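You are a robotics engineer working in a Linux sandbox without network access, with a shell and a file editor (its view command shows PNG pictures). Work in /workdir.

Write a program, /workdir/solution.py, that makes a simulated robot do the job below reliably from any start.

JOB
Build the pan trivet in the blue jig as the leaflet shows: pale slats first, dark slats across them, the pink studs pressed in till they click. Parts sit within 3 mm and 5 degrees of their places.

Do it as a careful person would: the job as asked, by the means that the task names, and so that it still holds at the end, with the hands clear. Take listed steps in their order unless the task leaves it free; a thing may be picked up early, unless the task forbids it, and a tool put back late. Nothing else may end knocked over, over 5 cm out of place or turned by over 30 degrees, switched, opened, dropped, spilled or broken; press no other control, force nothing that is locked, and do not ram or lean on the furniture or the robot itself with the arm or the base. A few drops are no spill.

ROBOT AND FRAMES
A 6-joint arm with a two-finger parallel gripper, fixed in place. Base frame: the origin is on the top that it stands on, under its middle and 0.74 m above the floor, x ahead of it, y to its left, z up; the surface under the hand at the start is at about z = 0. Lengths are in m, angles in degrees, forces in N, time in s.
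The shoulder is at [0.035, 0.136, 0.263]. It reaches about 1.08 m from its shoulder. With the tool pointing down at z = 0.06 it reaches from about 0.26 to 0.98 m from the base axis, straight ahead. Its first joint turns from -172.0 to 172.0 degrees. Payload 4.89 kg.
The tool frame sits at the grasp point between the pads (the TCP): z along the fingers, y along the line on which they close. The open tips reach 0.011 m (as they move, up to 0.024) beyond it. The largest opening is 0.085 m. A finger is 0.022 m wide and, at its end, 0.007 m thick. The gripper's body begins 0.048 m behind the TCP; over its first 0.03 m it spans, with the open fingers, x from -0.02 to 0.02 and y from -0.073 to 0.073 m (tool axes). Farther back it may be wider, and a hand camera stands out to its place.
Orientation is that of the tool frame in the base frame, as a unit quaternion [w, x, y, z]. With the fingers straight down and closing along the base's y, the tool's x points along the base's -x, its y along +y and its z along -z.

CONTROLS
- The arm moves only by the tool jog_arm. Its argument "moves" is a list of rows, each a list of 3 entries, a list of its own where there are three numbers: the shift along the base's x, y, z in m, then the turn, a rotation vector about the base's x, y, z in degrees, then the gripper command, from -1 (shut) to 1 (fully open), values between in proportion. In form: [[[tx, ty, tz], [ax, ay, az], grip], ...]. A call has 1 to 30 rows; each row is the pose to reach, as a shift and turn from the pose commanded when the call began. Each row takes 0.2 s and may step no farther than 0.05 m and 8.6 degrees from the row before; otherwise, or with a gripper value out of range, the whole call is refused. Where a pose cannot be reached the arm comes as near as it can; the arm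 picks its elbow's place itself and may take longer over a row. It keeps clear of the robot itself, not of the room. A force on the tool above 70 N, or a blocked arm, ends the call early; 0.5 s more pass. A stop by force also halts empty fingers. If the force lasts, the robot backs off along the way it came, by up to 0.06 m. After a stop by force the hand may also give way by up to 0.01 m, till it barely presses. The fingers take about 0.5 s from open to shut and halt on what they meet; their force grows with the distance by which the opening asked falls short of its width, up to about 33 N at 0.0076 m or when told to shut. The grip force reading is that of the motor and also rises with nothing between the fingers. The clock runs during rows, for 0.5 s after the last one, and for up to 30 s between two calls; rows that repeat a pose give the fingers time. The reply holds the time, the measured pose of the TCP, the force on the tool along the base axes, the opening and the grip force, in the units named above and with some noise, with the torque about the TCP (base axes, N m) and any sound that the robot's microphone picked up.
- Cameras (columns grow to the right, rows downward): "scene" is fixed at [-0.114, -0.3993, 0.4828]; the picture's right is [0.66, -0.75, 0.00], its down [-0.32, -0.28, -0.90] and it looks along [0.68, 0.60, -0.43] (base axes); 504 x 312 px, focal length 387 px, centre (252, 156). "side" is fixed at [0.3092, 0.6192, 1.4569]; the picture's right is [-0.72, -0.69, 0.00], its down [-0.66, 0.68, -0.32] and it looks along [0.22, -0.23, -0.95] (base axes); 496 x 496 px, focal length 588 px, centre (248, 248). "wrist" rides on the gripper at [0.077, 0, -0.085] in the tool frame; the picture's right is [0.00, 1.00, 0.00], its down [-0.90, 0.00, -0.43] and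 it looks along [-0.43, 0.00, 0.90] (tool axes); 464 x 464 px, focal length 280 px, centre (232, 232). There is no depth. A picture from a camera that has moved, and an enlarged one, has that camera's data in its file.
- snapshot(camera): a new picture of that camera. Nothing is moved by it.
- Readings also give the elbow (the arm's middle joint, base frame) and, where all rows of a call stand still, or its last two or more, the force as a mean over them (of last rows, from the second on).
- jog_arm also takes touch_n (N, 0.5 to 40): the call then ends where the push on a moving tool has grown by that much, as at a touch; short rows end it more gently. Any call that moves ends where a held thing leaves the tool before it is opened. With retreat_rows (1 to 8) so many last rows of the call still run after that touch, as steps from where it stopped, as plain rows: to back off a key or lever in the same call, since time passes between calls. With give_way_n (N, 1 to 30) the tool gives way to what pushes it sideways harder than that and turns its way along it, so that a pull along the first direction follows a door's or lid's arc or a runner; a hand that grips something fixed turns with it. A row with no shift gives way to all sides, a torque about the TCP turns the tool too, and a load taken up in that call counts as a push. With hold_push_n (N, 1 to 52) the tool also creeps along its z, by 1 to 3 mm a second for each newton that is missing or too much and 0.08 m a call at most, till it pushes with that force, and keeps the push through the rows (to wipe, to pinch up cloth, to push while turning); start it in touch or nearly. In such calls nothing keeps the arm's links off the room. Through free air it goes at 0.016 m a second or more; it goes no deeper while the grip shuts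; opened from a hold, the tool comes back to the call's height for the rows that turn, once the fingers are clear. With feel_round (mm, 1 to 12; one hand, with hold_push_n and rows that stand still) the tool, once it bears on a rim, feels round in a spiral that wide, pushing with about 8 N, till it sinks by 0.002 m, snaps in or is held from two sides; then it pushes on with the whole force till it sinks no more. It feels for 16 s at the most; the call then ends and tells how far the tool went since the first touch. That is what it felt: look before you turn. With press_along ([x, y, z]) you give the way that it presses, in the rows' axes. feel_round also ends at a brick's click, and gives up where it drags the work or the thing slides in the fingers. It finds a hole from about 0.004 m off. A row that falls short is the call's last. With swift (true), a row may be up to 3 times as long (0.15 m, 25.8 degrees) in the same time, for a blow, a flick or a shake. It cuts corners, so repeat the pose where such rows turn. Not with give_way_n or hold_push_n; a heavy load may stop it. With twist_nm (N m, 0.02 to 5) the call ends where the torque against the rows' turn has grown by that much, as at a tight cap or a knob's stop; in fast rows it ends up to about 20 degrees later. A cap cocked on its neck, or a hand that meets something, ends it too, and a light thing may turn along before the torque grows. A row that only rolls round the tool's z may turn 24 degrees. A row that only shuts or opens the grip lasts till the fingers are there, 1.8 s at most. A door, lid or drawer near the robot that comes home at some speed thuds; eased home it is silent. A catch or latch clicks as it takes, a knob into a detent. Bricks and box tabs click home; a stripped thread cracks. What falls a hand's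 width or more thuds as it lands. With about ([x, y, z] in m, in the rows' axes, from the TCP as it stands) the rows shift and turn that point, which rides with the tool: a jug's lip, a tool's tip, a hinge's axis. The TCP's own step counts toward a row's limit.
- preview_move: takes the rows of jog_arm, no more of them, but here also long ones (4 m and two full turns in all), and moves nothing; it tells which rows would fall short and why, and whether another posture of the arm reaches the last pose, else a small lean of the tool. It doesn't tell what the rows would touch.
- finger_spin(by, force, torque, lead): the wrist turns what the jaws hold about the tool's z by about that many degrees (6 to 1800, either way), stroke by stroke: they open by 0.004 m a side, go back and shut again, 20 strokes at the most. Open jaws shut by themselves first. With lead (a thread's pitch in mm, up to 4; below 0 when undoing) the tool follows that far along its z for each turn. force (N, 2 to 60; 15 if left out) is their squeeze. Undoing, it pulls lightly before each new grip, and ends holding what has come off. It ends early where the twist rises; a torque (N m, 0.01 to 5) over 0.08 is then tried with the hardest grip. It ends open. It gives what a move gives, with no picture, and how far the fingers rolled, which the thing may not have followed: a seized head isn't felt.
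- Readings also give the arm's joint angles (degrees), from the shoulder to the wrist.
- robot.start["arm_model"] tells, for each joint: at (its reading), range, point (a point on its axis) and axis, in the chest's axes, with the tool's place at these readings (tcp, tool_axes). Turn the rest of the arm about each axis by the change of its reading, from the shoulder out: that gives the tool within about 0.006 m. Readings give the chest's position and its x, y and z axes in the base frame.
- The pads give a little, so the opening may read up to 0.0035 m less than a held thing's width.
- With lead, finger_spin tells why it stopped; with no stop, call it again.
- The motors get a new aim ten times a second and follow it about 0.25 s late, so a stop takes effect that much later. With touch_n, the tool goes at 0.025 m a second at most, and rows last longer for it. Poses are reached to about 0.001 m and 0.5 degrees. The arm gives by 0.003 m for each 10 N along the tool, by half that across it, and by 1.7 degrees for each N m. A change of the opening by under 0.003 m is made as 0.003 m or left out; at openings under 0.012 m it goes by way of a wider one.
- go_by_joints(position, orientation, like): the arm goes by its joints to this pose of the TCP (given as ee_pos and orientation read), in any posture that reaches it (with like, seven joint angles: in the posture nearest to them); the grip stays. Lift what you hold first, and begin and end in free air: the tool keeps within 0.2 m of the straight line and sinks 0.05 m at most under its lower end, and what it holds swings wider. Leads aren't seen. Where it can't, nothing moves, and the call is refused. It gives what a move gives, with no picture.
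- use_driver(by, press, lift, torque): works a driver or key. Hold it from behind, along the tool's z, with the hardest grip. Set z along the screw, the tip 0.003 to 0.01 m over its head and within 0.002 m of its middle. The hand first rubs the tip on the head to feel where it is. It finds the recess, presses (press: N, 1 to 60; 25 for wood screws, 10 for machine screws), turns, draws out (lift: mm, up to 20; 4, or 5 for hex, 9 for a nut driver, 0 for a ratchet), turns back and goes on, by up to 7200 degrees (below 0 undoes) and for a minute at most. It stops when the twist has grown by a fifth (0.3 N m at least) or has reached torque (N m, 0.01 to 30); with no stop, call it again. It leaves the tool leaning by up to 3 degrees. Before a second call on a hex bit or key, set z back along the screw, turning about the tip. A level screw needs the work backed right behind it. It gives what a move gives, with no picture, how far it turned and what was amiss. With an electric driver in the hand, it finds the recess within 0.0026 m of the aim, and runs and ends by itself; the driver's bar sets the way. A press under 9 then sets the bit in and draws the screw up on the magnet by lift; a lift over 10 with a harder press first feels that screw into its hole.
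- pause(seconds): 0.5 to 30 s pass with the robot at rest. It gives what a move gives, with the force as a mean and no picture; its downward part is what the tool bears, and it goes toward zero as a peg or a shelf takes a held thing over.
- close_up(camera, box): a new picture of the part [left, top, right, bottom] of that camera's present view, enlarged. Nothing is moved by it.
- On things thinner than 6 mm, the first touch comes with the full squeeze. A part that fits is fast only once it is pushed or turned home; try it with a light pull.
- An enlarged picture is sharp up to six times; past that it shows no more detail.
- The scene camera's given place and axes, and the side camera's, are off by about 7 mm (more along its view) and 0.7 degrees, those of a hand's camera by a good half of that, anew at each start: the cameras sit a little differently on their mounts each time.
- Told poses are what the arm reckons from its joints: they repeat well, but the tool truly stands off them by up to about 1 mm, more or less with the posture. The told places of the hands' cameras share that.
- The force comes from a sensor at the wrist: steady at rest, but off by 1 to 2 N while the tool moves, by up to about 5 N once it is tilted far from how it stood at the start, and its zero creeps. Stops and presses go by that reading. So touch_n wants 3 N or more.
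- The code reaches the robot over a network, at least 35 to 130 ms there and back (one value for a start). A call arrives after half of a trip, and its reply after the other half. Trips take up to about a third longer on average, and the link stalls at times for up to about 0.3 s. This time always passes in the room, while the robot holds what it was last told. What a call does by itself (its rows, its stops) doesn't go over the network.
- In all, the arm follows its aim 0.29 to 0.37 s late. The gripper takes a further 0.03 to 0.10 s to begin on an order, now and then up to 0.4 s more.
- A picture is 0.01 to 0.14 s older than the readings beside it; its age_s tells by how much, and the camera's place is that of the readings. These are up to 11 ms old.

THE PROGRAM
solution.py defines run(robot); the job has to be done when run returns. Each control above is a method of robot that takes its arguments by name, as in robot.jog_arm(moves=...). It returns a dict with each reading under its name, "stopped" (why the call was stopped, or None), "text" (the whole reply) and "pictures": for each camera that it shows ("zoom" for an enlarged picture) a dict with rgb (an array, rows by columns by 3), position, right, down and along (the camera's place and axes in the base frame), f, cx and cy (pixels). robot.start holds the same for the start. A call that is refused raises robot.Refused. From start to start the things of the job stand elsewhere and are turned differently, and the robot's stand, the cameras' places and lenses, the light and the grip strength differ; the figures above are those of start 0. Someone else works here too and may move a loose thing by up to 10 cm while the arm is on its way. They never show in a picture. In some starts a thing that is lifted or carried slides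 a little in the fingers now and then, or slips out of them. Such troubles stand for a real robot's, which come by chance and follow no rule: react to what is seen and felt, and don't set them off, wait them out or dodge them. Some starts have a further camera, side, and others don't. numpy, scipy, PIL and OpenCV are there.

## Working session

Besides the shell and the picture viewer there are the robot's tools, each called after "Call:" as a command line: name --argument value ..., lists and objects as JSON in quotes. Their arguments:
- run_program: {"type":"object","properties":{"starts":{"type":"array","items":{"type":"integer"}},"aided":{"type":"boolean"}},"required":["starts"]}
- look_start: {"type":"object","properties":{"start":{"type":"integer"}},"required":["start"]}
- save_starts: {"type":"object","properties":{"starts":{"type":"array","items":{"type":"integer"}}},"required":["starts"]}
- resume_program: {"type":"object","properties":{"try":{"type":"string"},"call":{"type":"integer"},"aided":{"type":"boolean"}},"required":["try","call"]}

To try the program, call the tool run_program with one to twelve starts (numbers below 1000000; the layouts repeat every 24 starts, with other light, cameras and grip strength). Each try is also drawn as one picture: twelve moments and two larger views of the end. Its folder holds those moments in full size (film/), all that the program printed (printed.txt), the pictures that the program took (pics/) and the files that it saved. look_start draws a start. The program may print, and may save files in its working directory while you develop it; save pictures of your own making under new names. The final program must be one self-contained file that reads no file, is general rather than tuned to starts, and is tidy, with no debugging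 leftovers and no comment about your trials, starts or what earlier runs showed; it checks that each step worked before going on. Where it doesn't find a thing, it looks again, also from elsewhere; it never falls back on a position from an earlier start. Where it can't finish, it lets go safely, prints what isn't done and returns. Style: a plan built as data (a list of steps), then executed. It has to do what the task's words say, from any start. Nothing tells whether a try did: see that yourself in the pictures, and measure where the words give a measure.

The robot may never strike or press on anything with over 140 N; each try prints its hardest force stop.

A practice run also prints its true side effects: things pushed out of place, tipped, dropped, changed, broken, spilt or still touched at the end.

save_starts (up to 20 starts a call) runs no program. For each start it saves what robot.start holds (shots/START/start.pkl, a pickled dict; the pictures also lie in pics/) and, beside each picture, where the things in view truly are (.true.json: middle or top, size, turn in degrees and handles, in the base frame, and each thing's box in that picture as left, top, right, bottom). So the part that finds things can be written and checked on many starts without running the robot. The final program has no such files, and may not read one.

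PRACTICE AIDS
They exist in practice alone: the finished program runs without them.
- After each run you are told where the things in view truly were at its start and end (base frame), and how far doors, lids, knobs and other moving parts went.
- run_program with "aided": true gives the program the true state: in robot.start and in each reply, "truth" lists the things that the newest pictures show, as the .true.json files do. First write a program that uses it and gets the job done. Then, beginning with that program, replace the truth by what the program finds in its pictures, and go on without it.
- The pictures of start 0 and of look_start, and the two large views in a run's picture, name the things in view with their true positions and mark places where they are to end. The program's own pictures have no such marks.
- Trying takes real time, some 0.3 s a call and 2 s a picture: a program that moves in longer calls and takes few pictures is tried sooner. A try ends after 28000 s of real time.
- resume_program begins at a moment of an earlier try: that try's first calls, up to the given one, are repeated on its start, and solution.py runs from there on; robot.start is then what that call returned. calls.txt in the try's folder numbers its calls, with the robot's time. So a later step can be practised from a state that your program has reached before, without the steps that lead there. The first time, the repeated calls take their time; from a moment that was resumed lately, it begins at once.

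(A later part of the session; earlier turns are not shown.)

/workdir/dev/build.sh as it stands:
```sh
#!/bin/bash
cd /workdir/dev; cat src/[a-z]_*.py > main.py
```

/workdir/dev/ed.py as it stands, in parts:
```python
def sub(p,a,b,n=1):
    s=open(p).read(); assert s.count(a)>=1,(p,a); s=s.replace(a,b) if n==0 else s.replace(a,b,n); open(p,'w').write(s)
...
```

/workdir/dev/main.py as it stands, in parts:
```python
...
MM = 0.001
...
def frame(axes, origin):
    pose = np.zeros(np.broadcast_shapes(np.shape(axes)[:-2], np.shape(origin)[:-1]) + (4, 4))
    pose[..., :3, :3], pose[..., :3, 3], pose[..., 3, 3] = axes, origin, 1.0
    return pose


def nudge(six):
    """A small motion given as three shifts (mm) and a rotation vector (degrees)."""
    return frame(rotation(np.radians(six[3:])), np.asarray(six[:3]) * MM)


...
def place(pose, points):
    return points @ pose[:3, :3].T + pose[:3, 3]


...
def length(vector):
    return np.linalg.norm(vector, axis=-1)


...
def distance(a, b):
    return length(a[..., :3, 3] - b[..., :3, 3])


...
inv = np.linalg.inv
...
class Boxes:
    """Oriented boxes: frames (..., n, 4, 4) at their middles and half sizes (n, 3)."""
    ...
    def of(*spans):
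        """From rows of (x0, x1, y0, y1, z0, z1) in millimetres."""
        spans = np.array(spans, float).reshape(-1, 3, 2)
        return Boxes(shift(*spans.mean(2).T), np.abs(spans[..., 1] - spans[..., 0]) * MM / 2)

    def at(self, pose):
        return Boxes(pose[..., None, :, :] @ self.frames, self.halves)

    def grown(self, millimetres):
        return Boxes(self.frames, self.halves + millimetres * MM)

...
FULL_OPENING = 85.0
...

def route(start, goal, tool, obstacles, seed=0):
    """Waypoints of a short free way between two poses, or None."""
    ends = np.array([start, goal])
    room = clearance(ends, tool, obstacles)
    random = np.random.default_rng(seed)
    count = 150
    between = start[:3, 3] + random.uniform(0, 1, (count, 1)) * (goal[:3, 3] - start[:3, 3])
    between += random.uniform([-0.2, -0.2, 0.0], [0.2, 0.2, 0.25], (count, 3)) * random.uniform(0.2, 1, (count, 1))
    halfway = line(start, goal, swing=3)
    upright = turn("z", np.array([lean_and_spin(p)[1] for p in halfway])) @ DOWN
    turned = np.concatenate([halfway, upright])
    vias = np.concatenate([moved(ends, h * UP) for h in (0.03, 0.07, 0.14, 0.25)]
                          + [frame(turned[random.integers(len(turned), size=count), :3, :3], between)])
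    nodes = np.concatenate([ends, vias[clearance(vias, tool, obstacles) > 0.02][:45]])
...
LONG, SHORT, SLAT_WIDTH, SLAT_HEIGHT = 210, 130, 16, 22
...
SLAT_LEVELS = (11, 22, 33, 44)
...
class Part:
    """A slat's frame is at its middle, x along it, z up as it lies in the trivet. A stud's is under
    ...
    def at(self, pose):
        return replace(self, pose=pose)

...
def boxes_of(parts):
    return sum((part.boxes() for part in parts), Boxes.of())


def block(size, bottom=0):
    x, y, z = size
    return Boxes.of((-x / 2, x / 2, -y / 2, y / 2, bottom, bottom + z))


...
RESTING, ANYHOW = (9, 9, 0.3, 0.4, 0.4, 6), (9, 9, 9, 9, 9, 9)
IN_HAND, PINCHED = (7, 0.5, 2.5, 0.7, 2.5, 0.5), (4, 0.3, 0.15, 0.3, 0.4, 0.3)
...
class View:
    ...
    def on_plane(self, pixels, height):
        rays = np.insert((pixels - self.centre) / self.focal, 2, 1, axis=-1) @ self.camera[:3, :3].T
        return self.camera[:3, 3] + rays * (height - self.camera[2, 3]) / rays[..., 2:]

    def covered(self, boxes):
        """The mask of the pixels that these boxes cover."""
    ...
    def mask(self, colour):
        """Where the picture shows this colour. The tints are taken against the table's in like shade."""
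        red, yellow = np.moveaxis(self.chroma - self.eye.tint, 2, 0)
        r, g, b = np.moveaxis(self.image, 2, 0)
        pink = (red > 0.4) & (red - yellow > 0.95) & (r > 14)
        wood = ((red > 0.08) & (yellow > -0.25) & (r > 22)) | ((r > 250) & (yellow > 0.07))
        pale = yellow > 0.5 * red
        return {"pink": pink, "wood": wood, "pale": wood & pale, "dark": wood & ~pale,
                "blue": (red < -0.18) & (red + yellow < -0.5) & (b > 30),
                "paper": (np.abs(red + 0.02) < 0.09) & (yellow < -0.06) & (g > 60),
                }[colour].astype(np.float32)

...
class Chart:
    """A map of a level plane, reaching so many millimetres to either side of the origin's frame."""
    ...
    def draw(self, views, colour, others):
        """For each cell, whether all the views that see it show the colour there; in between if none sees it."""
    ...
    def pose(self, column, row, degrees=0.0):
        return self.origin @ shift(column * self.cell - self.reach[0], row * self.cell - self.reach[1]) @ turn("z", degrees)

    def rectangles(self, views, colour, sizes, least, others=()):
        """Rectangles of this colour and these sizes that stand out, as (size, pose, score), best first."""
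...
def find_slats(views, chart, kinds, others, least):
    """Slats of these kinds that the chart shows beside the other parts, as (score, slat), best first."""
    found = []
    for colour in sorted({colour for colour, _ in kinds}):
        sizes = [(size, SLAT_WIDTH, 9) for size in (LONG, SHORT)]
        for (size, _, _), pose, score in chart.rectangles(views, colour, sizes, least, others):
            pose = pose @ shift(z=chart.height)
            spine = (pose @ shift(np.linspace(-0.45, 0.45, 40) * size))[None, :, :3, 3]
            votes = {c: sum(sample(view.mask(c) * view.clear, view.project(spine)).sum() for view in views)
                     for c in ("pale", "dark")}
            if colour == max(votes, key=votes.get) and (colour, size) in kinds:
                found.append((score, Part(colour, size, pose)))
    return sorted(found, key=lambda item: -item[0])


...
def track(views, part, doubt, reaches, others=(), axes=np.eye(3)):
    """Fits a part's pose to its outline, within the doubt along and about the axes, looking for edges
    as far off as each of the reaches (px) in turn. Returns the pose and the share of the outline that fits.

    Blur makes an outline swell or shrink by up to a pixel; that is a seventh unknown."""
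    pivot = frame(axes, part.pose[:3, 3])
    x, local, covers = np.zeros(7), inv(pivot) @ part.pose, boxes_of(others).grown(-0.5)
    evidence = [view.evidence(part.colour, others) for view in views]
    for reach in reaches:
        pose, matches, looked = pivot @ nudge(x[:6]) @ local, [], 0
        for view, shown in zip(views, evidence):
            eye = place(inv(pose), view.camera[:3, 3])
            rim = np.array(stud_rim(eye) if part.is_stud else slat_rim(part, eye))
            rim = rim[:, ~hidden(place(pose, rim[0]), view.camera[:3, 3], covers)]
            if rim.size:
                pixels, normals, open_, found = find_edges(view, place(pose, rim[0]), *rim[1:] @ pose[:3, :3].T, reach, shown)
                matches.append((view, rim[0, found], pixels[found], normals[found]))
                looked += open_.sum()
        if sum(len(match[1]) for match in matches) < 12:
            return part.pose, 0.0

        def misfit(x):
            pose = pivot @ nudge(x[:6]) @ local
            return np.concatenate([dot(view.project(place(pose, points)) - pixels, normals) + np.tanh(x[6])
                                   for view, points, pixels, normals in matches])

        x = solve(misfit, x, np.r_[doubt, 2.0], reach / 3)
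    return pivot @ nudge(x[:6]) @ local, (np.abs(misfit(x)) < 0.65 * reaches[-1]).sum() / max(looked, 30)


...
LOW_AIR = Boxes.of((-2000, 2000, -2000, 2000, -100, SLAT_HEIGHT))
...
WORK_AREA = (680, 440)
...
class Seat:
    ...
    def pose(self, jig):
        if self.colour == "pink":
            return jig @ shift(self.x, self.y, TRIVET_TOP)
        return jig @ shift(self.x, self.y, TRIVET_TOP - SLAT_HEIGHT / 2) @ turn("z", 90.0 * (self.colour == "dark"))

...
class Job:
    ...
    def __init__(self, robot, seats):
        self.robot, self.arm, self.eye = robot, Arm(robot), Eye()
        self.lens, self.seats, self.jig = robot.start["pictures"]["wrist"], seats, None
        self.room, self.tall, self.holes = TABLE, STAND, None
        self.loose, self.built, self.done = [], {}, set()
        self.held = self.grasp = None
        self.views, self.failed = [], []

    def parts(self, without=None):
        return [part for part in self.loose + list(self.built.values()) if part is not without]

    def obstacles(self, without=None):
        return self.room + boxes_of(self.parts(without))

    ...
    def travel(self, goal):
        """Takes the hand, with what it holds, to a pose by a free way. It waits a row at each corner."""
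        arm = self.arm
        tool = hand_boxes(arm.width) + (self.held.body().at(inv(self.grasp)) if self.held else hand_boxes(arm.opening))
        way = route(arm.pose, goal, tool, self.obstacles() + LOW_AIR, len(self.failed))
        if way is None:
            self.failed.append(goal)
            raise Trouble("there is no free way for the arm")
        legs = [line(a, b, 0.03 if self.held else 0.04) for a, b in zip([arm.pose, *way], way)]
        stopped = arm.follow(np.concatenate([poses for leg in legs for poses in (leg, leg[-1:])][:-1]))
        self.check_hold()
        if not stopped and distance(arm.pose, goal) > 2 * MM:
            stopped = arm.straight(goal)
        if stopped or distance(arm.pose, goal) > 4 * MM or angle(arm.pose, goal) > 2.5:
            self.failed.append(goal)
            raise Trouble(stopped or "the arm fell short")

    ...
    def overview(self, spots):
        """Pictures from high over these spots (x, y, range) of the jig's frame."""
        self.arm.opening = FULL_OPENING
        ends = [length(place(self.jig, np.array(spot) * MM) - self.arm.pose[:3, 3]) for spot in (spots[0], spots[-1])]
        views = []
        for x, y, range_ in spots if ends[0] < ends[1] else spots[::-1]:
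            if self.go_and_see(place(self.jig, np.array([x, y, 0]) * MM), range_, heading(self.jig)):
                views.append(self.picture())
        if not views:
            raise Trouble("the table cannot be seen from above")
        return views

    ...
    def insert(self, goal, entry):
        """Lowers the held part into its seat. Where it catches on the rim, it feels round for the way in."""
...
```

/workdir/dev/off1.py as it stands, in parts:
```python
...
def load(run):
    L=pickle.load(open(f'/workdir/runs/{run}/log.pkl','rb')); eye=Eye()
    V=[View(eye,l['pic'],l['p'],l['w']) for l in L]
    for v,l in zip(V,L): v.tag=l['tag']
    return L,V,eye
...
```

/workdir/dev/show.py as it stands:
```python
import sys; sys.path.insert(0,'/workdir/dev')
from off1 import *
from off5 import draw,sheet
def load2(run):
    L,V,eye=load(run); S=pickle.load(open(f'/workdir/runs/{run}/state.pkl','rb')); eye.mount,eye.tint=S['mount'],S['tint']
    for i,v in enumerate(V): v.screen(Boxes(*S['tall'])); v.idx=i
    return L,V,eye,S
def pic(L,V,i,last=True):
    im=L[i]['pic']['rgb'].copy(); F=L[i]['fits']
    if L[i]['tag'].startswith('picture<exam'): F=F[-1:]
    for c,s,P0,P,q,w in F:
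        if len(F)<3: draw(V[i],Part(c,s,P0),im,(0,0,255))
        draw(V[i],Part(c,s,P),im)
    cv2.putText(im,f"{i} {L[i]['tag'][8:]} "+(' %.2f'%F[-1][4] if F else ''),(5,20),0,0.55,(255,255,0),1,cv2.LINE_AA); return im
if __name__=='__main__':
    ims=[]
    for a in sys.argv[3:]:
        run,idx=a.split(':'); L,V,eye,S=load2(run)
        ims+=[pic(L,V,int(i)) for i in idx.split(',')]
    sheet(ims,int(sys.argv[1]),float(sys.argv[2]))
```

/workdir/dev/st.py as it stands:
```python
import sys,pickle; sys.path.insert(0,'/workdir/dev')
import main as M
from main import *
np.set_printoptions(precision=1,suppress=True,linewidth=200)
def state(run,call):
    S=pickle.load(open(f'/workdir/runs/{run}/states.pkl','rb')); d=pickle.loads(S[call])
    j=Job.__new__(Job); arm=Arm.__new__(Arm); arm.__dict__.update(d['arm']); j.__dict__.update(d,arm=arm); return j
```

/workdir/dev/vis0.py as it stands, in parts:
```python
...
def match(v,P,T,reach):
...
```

```bash
cd /workdir && awk '/STEP lay the long pale slat at \(0, 0/{f=1} /STEP lay the long pale slat at \(0, 40/{f=0} f' runs/026_start10/trace.txt | cut -c1-250 | head -80
```

```text
STEP lay the long pale slat at (0, 0) t51 real69 call 31
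    choose pale open 30 lean 0/0 camup -0.0 tip [-20.   0.  -3.] t0.1
    track 15 take<fetch<lay_slat pale 210 d [ 4.9 -1.5  0.  -0.1  0.1  0.1] q0.81 at [-166.9   77.9   11.4]
    choose pale open 30 lean 0/0 camup 0.0 tip [-20.   0.  -3.] t0.1
    t68 take<fetch<lay_slat err [-0.4 -0.1  0.4] F [-0.2 -0.1 -0.1] w30.0  
    t69 grip<take<fetch err [0.  0.  0.2] F [-0.1 -0.5  0.4] w15.9  
    track 16 look_in_hand<insert<lay_slat pale 210 d [ 4.7 -0.3  0.2  0.2  0.  -0.1] q0.86 at [ 4.6 -0.6 59.7]
    t79 insert<lay_slat<carry_out err [0.3 0.1 6.1] F [ 0.2 -0.2  0.5] w15.9 stopped in row 16: the force on the tool changed by as much as was ask 
    t97 insert<lay_slat<carry_out err [1.2 2.8 0.4] F [-0.6  1.   2.9] w15.9  
    track 17 look_in_hand<insert<lay_slat pale 210 d [ 0.1 -0.1  0.   0.1  0.3 -0.2] q0.67 at [-3.  -0.8 57.7]
    t103 insert<lay_slat<carry_out err [0.8 0.5 6.6] F [-0.2 -0.2 -0.3] w15.9 stopped in row 16: the force on the tool changed by as much as was ask 
    t121 insert<lay_slat<carry_out err [3.9 5.6 0.1] F [ 4.6 -1.7  6.8] w15.9  
    track 18 look_in_hand<insert<lay_slat pale 210 d [-0.  -0.1 -0.1 -0.  -0.4 -0.2] q0.86 at [-8.3 -1.7 55. ]
    t128 insert<lay_slat<carry_out err [-0.4  0.   6.3] F [0.4 0.  0.4] w15.9 stopped in row 16: the force on the tool changed by as much as was ask 
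    t134 insert<lay_slat<carry_out err [-0.9  0.8  0.3] F [ 1.1 -1.   0.1] w15.9 stopped in row 2: it sank and bears again, or is held from two sides;  
TROUBLE the part does not find its way into the seat call 53
STEP find the loose parts t135 real162 call 53
    t143 put_down<empty_hand<survey err [ 0.2 -0.4  5.1] F [ 0.2 -0.4  0.2] w15.9 stopped in row 11: the force on the tool changed by as much as was ask 
    t145 grip<let_go<put_down err [ 0.  -0.1  0. ] F [ 0.2 -0.1  0. ] w24.8  
    parts [19, 20, 21, 22, 23] pa130(-414,8,11)1 pa210(-271,62,11)1 pa130(-219,27,11)1 da130(172,114,11)1 da210(409,77,11)1 pa210(-317,129,11)1 da210(241,44,11)1 da130(342,49,11)1 da210(276,50,11)1 pa210(1,-179,11)1 pi0(-130,-60,7)0 pi0(169,-4,7)0 pi
STEP lay the long pale slat at (0, 0) t172 real193 call 71
    choose pale open 30 lean 0/0 camup 0.0 tip [-20.   0.  -3.] t0.0
    track 24 take<fetch<lay_slat pale 210 d [-0.4 -0.2  0.   0.1  0.   0. ] q1.00 at [   0.3 -179.2   11. ]
    choose pale open 30 lean 0/0 camup 0.0 tip [-20.   0.  -3.] t0.0
    t183 take<fetch<lay_slat err [0.6 0.2 0.4] F [ 0.5 -0.2  0.1] w30.0  
    t184 grip<take<fetch err [0. 0. 0.] F [ 0.6 -0.1  0.6] w15.9  
    track 25 look_in_hand<insert<lay_slat pale 210 d [-0.2  0.1  0.5 -0.   0.3 -0.2] q0.98 at [ 0.1  0.5 60.4]
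    t194 insert<lay_slat<carry_out err [-0.2  0.   2.8] F [-1.5 -0.3  6.7] w15.9  
    t196 grip<let_go<lay_slat err [-0.1  0.1  0. ] F [ 0.4 -0.2  0.6] w25.2  
    t203 touch_top<lay_slat<carry_out err [-0.   0.5  8.3] F [-0.2  0.1  1.2] w0.0 stopped in row 16: the force on the tool changed by as much as was ask 
```

```bash
cd /workdir && python3 dev/show.py 3 1.0 026_start15:34,35,38,39,40,41,42,43,44 && cp dev/a.png dev/b.png && python3 dev/show.py 3 1.1 026_start10:15,16,17,18,24,25
```

```text
(no output)
```

View /workdir/dev/b.png

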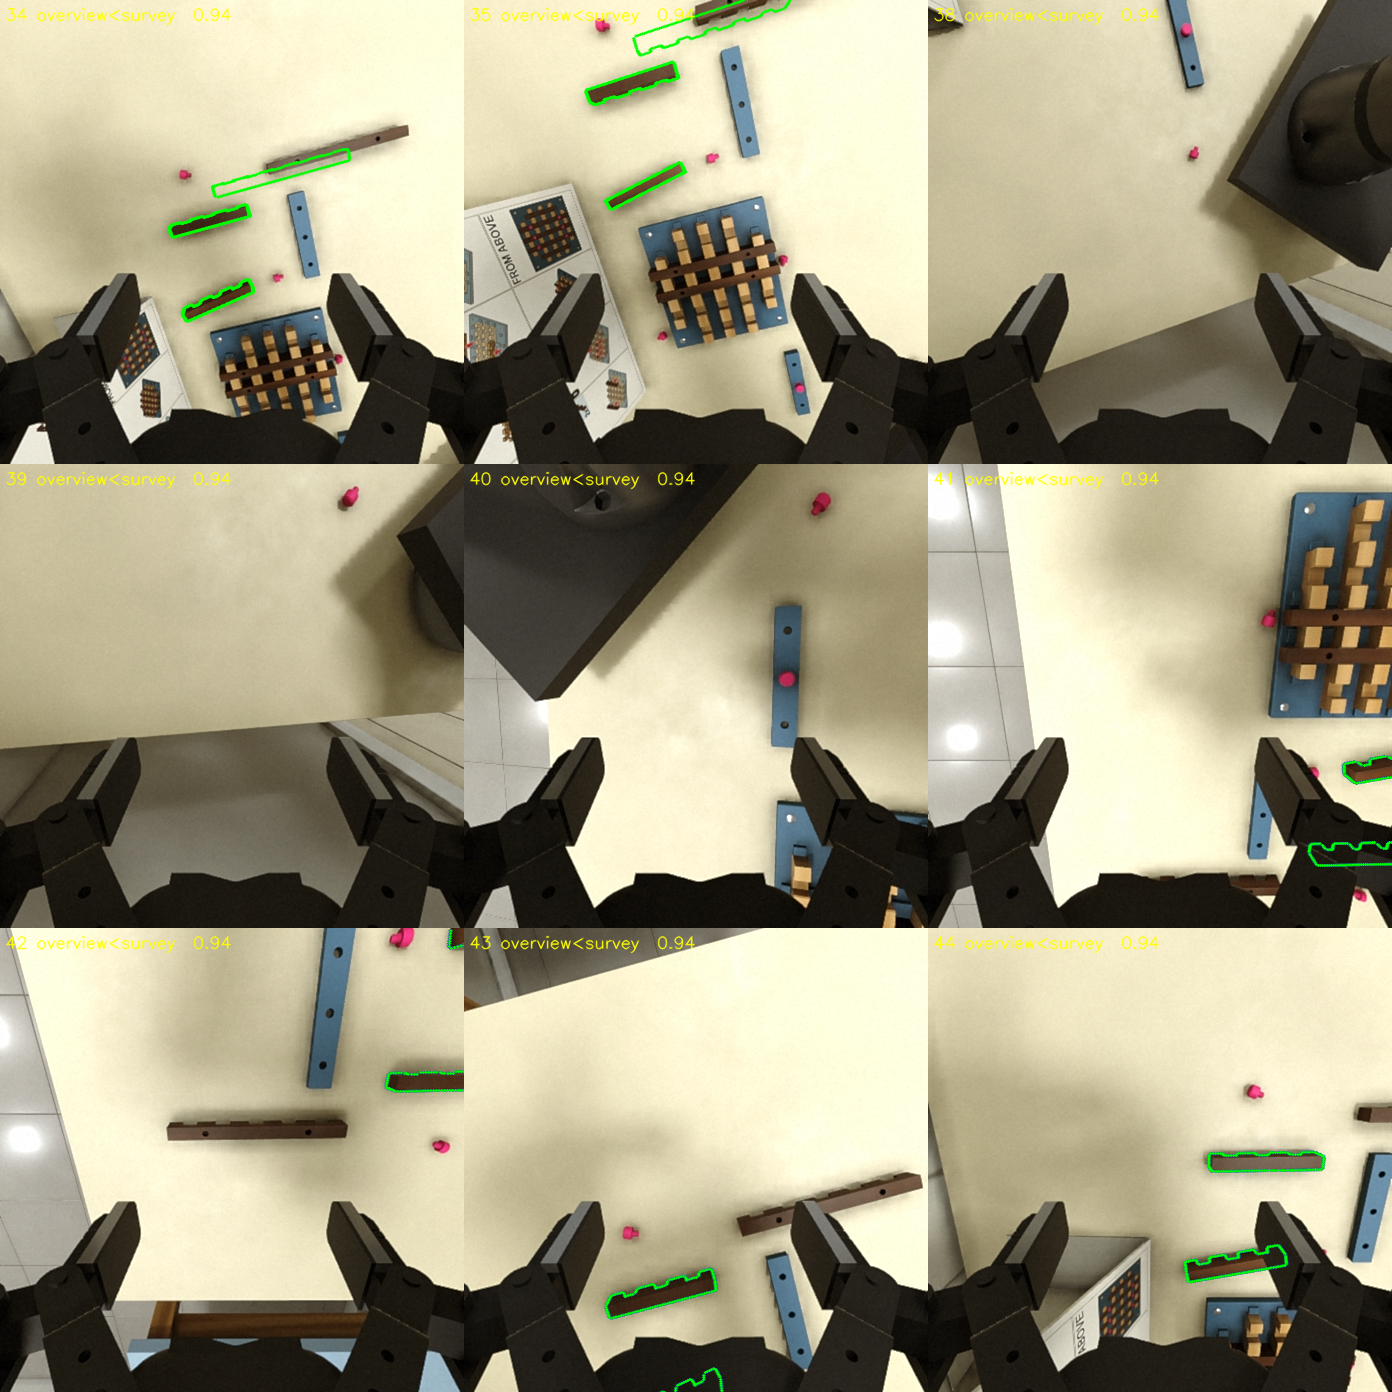

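View /workdir/dev/a.png

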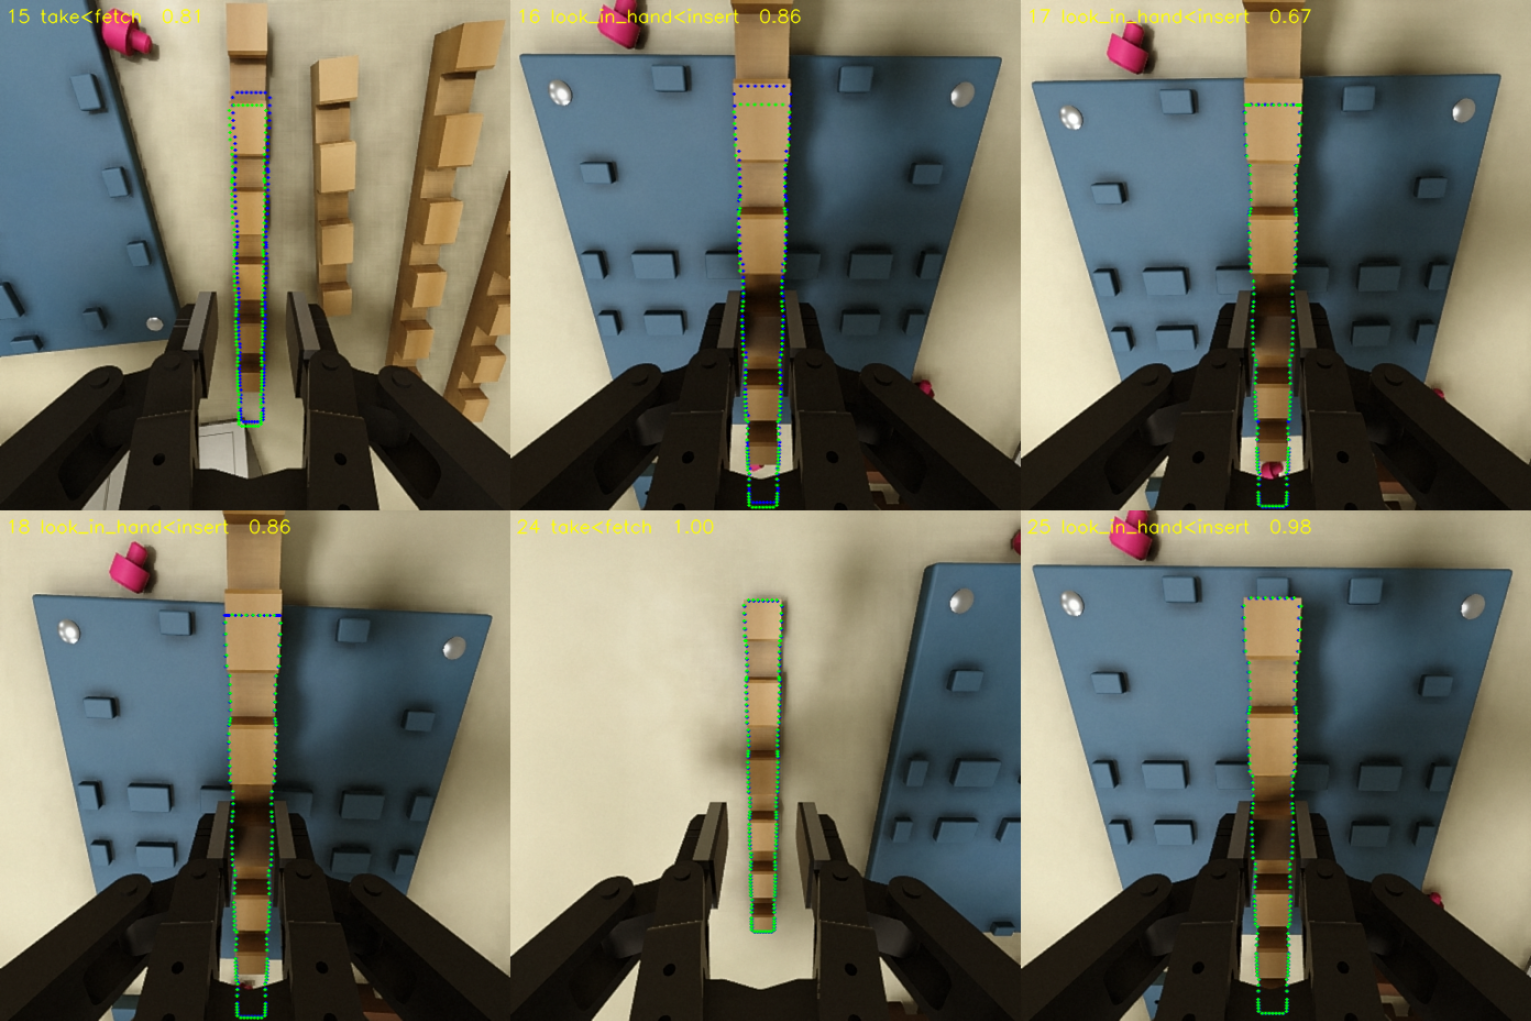

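```bash
cd /workdir && cat > dev/t15.py <<'E'
import sys; sys.path.insert(0,'/workdir/dev')
from show import *
from st import state
L,V,eye,S=load2('026_start15'); j=state('026_start15',181)
views=V[34:39]
for h in SLAT_LEVELS:
    ch=Chart(j.jig,WORK_AREA,2,h)
    r=ch.rectangles(views,'dark',[(s,16,9) for s in (210,130)],0.25,j.parts())
    print(h,[(s[0],(inv(j.jig)@p)[:2,3]*1000,round(float(sc),2)) for s,p,sc in r])
    if h==11: cv2.imwrite('dev/a.png',ch.draw(views,'dark',j.parts())*255)
ims=[np.dstack([v.mask('wood'),v.mask('dark'),v.clear])*255 for v in (V[34],V[35],V[42])]
cv2.imwrite('dev/b.png',np.hstack(ims))
for i,(x,y) in ((34,(300,160)),(34,(350,145)),(34,(390,134)),(35,(290,5)),(42,(260,205))): print(V[i].image[y,x],V[i].chroma[y,x]*100-eye.tint*100)
E
python3 dev/t15.py
```

```text
11 [(130, array([ 384., -210.]), 0.67), (130, array([184.,  70.]), 0.25)]
22 [(130, array([ 386., -206.]), 0.68), (130, array([326.,  44.]), 0.27), (130, array([184.,  70.]), 0.26)]
33 [(130, array([ 386., -202.]), 0.66), (130, array([186.,  68.]), 0.29), (130, array([326.,  42.]), 0.29), (210, array([40., -0.]), 0.26), (210, array([ 0., -0.]), 0.25)]
44 [(130, array([ 388., -196.]), 0.63), (210, array([2., 0.]), 0.27), (210, array([42.,  0.]), 0.26)]
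[118.9 102.4  88.1] [  6.2 -16.4]
[120.9 100.6  85.9] [  9.1 -14.7]
[117.3  90.8  69.9] [14.7 -8.2]
[70.6 47.7 26.2] [19.2  1.6]
[70.8 50.6 35.5] [ 16.  -17.2][ WARN:0@4.239] global loadsave.cpp:1063 imwrite_ Unsupported depth image for selected encoder is fallbacked to CV_8U.
```

View /workdir/dev/b.png

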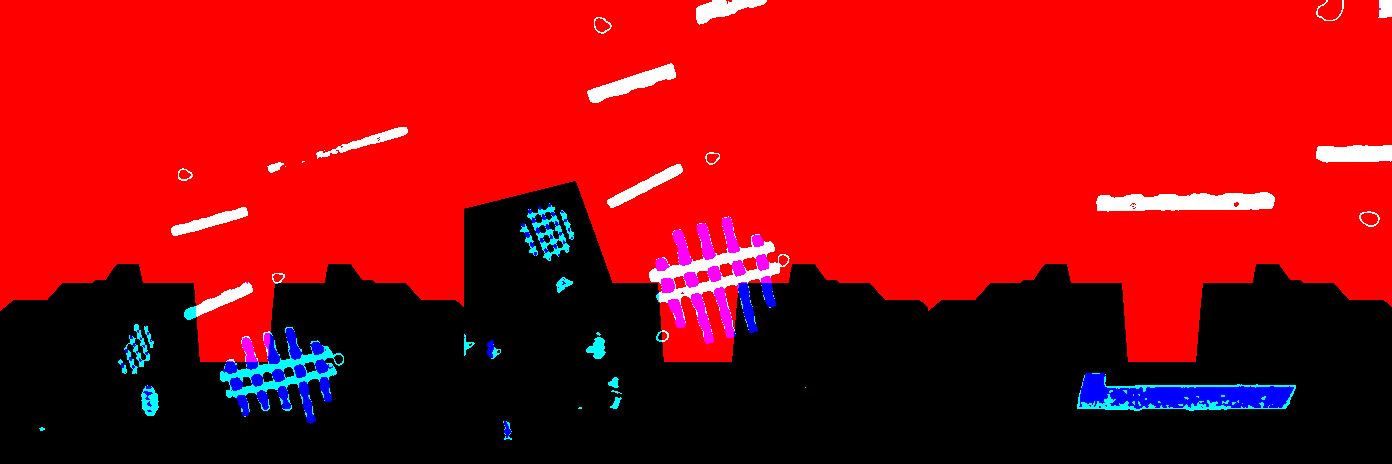

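```bash
cd /workdir && cat > dev/glare.py <<'E'
import sys,glob,os; sys.path.insert(0,'/workdir/dev')
from show import *
from st import state
import matplotlib
E
python3 -c "import matplotlib" ; cat > dev/glare.py <<'E'
import sys,glob,os; sys.path.insert(0,'/workdir/dev')
from show import *
from st import state
runs=[os.path.basename(d) for d in sorted(glob.glob('runs/02[046]_*'))]
DK=[];BG=[]
for run in runs:
    L,V,eye,S=load2(run); ST=pickle.load(open(f'runs/{run}/states.pkl','rb')); calls=sorted(ST)
    j=None
    for c in calls:
        j=state(run,c)
        if j.loose: break
    dk=[];bg=[]
    for i,v in enumerate(V[:16]):
        if 'overview' not in L[i]['tag']: continue
        D=[p for p in j.loose if p.colour=='dark' and p.sure]
        m=v.covered(sum((block((p.size-6,10,6),3).at(p.pose) for p in D),Boxes.of()))*v.clear
        f=np.dstack([v.chroma-eye.tint,v.image[...,1]])
        dk.append(f[m>0])
        yy,xx=np.mgrid[:464,:464]; P=place(inv(j.jig),v.on_plane(np.dstack([xx,yy]).astype(float),0))*1000
        area=(abs(P[...,0])<600)&(abs(P[...,1]+100)<270)
        cov=v.covered((boxes_of(j.loose)+Boxes(j.room.frames[1:],j.room.halves[1:])).grown(8))
        bg.append(f[area&(cov==0)&(v.clear>0)])
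    dk=np.concatenate(dk);bg=np.concatenate(bg); DK.append(dk);BG.append(bg[::5])
    def w0(f): return (f[:,0]>0.08)&(f[:,1]>-0.25)
    def w1(f): return (f[:,1]>-0.25)&((f[:,0]>0.08)|((f[:,0]>0.02)&(f[:,0]-f[:,1]>0.15)))
    print(run,'dark missed %.3f -> %.3f'%(1-w0(dk).mean(),1-w1(dk).mean()),'bg taken %.5f -> %.5f'%(w0(bg).mean(),w1(bg).mean()),'miss med',np.median(dk[~w0(dk)],0)*[100,100,1] if (~w0(dk)).any() else '',flush=True)
DK=np.concatenate(DK);BG=np.concatenate(BG)
im=np.zeros((200,200,3))
for k,X in ((2,DK),(1,BG)):
    h=np.histogram2d(X[:,1],X[:,0],bins=200,range=[[-.5,.5],[-.5,.5]])[0]; im[...,k]=np.log1p(h)/np.log1p(h.max())*255
im=cv2.resize(im[::-1].astype(np.uint8),None,fx=4,fy=4,interpolation=cv2.INTER_NEAREST)
for t in range(0,801,80): im[t-1:t]=im[t-1:t]//2+50; im[:,t-1:t]=im[:,t-1:t]//2+50
cv2.imwrite('dev/a.png',im)
E
python3 dev/glare.py
```

```text
020_start2 dark missed 0.000 -> 0.000 bg taken 0.00000 -> 0.00000 miss med [ 40.8 -25.4   1.3]
020_start22 dark missed 0.000 -> 0.000 bg taken 0.00000 -> 0.00000 miss med [ 7.3 -6.9 42.7]
020_start3 dark missed 0.003 -> 0.001 bg taken 0.00000 -> 0.00000 miss med [  7.  -10.2  75.1]
020_start4 dark missed 0.002 -> 0.001 bg taken 0.00000 -> 0.00000 miss med [ 7.7 -9.1 82.2]
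020_start7 dark missed 0.004 -> 0.002 bg taken 0.00000 -> 0.00000 miss med [ 6.7 -8.9 81.9]
020_start8 dark missed 0.000 -> 0.000 bg taken 0.00000 -> 0.00000 miss med 
024_start0 dark missed 0.001 -> 0.001 bg taken 0.00000 -> 0.00000 miss med [ 53.8 -27.3   1.3]
024_start1 dark missed 0.008 -> 0.008 bg taken 0.00000 -> 0.00002 miss med [ 20.8 -28.2   9.9]
024_start4 dark missed 0.001 -> 0.000 bg taken 0.00000 -> 0.00000 miss med [  7.7 -10.2  81.9]
024_start5 dark missed 0.002 -> 0.001 bg taken 0.00000 -> 0.00000 miss med [  7.9 -11.2  85.7]Traceback (most recent call last):
  File "<string>", line 1, in <module>
    import matplotlib
ModuleNotFoundError: No module named 'matplotlib'
Traceback (most recent call last):
  File "/workdir/dev/glare.py", line 23, in <module>
    dk=np.concatenate(dk);bg=np.concatenate(bg); DK.append(dk);BG.append(bg[::5])
ValueError: need at least one array to concatenate
```

View /workdir/dev/a.png

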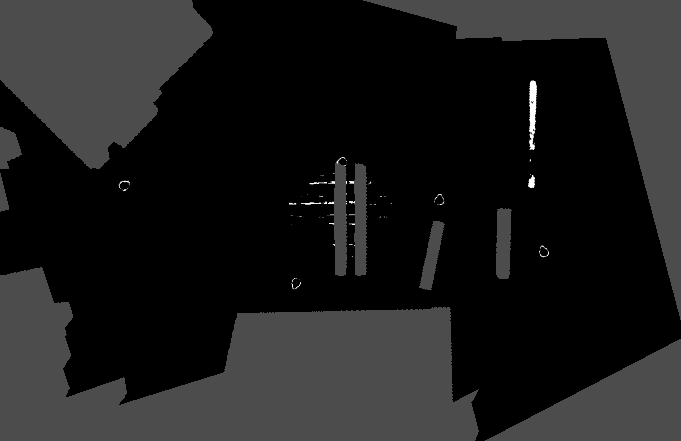

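```bash
cd /workdir && sed -i "s/^    dk=np.concatenate(dk)/    if not dk: continue\n    dk=np.concatenate(dk)/" dev/glare.py && python3 dev/glare.py | tail -8
```

```text
024_start5 dark missed 0.002 -> 0.001 bg taken 0.00000 -> 0.00000 miss med [  7.9 -11.2  85.7]
024_start7 dark missed 0.006 -> 0.004 bg taken 0.00000 -> 0.00000 miss med [ 7.1 -7.8 88.6]
026_start0 dark missed 0.001 -> 0.001 bg taken 0.00000 -> 0.00000 miss med [ 45.2 -26.9   1.3]
026_start10 dark missed 0.017 -> 0.001 bg taken 0.00000 -> 0.00001 miss med [  7.3 -14.2  99.3]
026_start11 dark missed 0.003 -> 0.003 bg taken 0.00000 -> 0.00000 miss med [ 40.4 -29.4   1.4]
026_start12 dark missed 0.002 -> 0.001 bg taken 0.00000 -> 0.00000 miss med [ 7.5 -8.4 88.1]
026_start15 dark missed 0.001 -> 0.001 bg taken 0.00000 -> 0.00000 miss med [ 7.3 -7.2 84.7]
026_start6 dark missed 0.002 -> 0.002 bg taken 0.00000 -> 0.00000 miss med [ 34.8 -27.8   2.2]
```

View /workdir/dev/a.png

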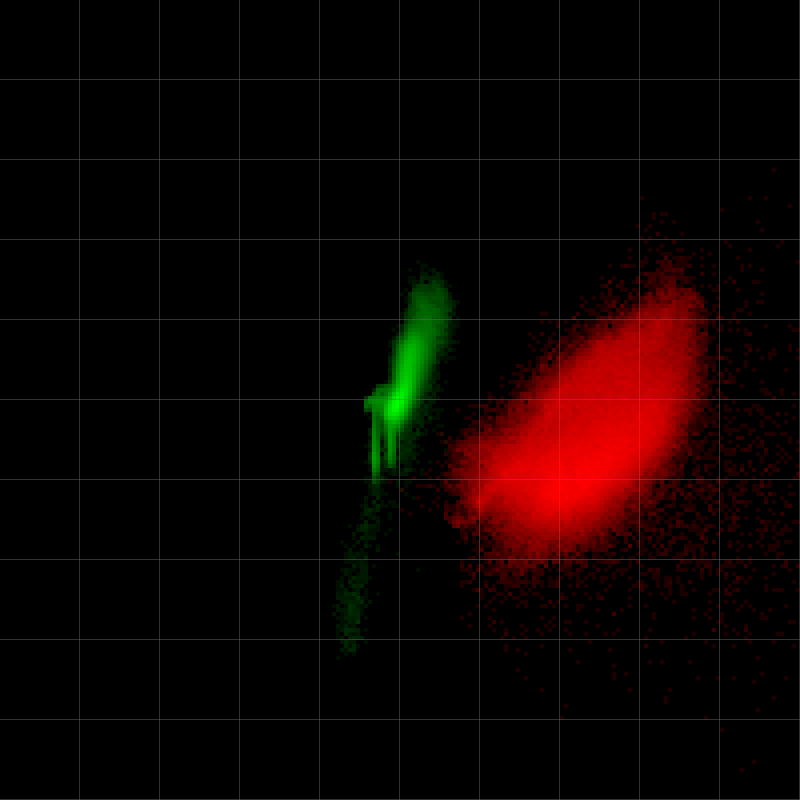

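```bash
cd /workdir && cat dev/ed.py && cat > dev/e1.py <<'E'
from ed import *
sub(D,"""        wood = ((red > 0.08) & (yellow > -0.25) & (r > 22)) | ((r > 250) & (yellow > 0.07))
""","""        brown = (red > np.clip(0.065 + yellow / 4, 0.025, 0.08)) & (yellow > -0.25) & (r > 22)
        wood = brown | ((r > 250) & (yellow > 0.07))
""")
sub(D,"""        sizes = [(size, SLAT_WIDTH, 9) for size in (LONG, SHORT)]
""","""        sizes = [(size, SLAT_WIDTH, 9) for size in (LONG, SHORT) if (colour, size) in kinds]
""")
sub(D,"""            if colour == max(votes, key=votes.get) and (colour, size) in kinds:""","""            if colour == max(votes, key=votes.get):""")
sub(D,"""    Blur makes an outline swell or shrink by up to a pixel; that is a seventh unknown.\"\"\"
""","""    Blur makes an outline swell or shrink by up to a pixel; that is a seventh unknown.
    A slat's sides fit even if it has slid along itself, so the share is cut where its ends do not fit.\"\"\"
""")
sub(D,"""        pose, matches, looked = pivot @ nudge(x[:6]) @ local, [], 0
""","""        pose, matches, looked = pivot @ nudge(x[:6]) @ local, [], []
""")
sub(D,"""                looked += open_.sum()
""","""                looked.append(rim[0, open_])
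""")
sub(D,"""    return pivot @ nudge(x[:6]) @ local, (np.abs(misfit(x)) < 0.65 * reaches[-1]).sum() / max(looked, 30)
""","""    fitting = np.concatenate([match[1] for match in matches])[np.abs(misfit(x)) < 0.65 * reaches[-1]]
    looked = np.concatenate(looked)
    ends_fitting, ends = ((np.abs(points[:, 0]) / MM > part.size / 2 - 0.5).sum() for points in (fitting, looked))
    share = len(fitting) / max(len(looked), 30)
    if not part.is_stud and ends > 4:
        share *= min(0.5 + ends_fitting / ends, 1)
    return pivot @ nudge(x[:6]) @ local, share
""")
sub(F,"""        self.views, self.failed = [], []
""","""        self.views, self.failed, self.random = [], [], np.random.default_rng(0)
""")
sub(F,"""of the jig's frame.\"\"\"
        self.arm.opening = FULL_OPENING
        ends = [length(place(self.jig, np.array(spot) * MM) - self.arm.pose[:3, 3]) for spot in (spots[0], spots[-1])]
""","""of the jig's frame, a little elsewhere each time.\"\"\"
        self.arm.opening = FULL_OPENING
        spots = spots + self.random.uniform(-35, 35, np.shape(spots))
        ends = length(place(self.jig, spots[[0, -1]] * MM) - self.arm.pose[:3, 3])
""")
sub(F,"route(arm.pose, goal, tool, self.obstacles() + LOW_AIR, len(self.failed))","route(arm.pose, goal, tool, self.obstacles() + LOW_AIR, self.random)")
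sub(B,"def route(start, goal, tool, obstacles, seed=0):","def route(start, goal, tool, obstacles, random):")
sub(B,"    random = np.random.default_rng(seed)\n","")
E
cd dev && cp main.py old_main.py && python3 e1.py && ./build.sh && cd .. && python3 dev/t15.py 2>/dev/null | head -4
cat > dev/ends.py <<'E'
import sys,glob,os,re; sys.path.insert(0,'/workdir/dev')
from show import *
from st import state
import old_main as O
for run in sys.argv[1:]:
    L,V,eye,S=load2(run); call=None; out=[]
    for line in open(f'runs/{run}/trace.txt',errors='ignore'):
        m=re.match(r'STEP.* call (\d+)',line)
        if m: call=int(m[1])
        m=re.match(r'    track (\d+) (take|look_in_hand)\S* (pale|dark) (\d+)',line)
        if not m: continue
        i=int(m[1]); j=state(run,call); c,s,P0,P,q,w=L[i]['fits'][-1]
        if m[2]=='take':
            cand=[p for p in j.loose if p.kind==(c,s)]; me=min(cand,key=lambda p:distance(p.pose,P0))
            a=track([V[i]],Part(c,s,P0),RESTING,(14,7,4,2),j.parts(me))[1]
        else:
            V[i].clear=1-V[i].covered(V[i].hand)
            a=track([V[i]],Part(c,s,P0),IN_HAND,(30,15,6,3,2),j.parts(me),V[i].tool[:3,:3])[1]
        if a<q-0.03 or a<0.75: out.append('%d%s%s %.2f>%.2f'%(i,m[2][0],c[0],q,a))
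    print(run,out,flush=True)
E
python3 dev/ends.py 026_start{0,6,10,11,12,15} 024_start{0,1,4,5,7}
```

```text
def sub(p,a,b,n=1):
    s=open(p).read(); assert s.count(a)>=1,(p,a); s=s.replace(a,b) if n==0 else s.replace(a,b,n); open(p,'w').write(s)
def between(p,a,b,new):
    s=open(p).read(); i=s.index(a); j=s.index(b,i+1) if b else len(s); open(p,'w').write(s[:i]+new+s[j:])
A,B,C,D,GR,F,G=['/workdir/dev/src/'+n for n in('a_geom.py','b_arm.py','c_parts.py','d_vision.py','e_grasp.py','f_job.py','g_plan.py')]
11 [(210, array([ 384., -172.]), 0.86), (130, array([184.,  70.]), 0.25)]
22 [(210, array([ 384., -168.]), 0.85), (130, array([326.,  44.]), 0.27), (130, array([184.,  70.]), 0.26)]
33 [(210, array([ 386., -168.]), 0.79), (130, array([186.,  68.]), 0.29), (130, array([326.,  42.]), 0.29)]
44 [(210, array([ 386., -156.]), 0.76), (210, array([2., 0.]), 0.26)]
026_start0 ['15tp 0.96>0.86', '17tp 0.94>0.83', '28lp 0.51>0.25', '34tp 0.84>0.70', '36tp 0.86>0.63', '48lp 1.02>0.83']
026_start6 ['17tp 0.90>0.87', '19tp 0.76>0.73', '23tp 0.00>0.00', '33td 0.97>0.87', '34ld 0.92>0.89', '35td 0.99>0.96', '48ld 0.90>0.86']
026_start10 ['15tp 0.81>0.38', '16lp 0.86>0.43', '17lp 0.67>0.33', '18lp 0.86>0.43', '28tp 1.00>0.94', '32tp 0.89>0.74', '36td 0.98>0.93']
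026_start11 ['15tp 0.91>0.87', '25tp 0.79>0.68', '30ld 0.96>0.92', '38td 1.00>0.96']
026_start12 ['16tp 0.97>0.93', '20tp 0.89>0.80', '26tp 0.70>0.68', '36td 0.99>0.92']
026_start15 ['15tp 0.94>0.88', '21tp 0.84>0.77', '25tp 0.90>0.79', '30ld 0.90>0.81', '33td 0.00>0.00']
024_start0 ['15tp 0.96>0.88', '17tp 0.94>0.81', '29lp 1.02>0.97', '30tp 0.89>0.76', '32tp 0.84>0.63', '42td 0.99>0.95']
024_start1 ['15tp 0.99>0.94', '17tp 0.91>0.83', '35td 0.93>0.86']
024_start4 ['15tp 0.98>0.95', '21tp 0.91>0.80', '34ld 0.87>0.82', '38ld 0.95>0.91']
024_start5 ['15tp 0.97>0.93', '17tp 0.82>0.78', '23tp 0.72>0.59', '27td 0.99>0.92', '34td 0.99>0.95', '38td 0.96>0.90']
024_start7 ['33td 0.95>0.91']
```

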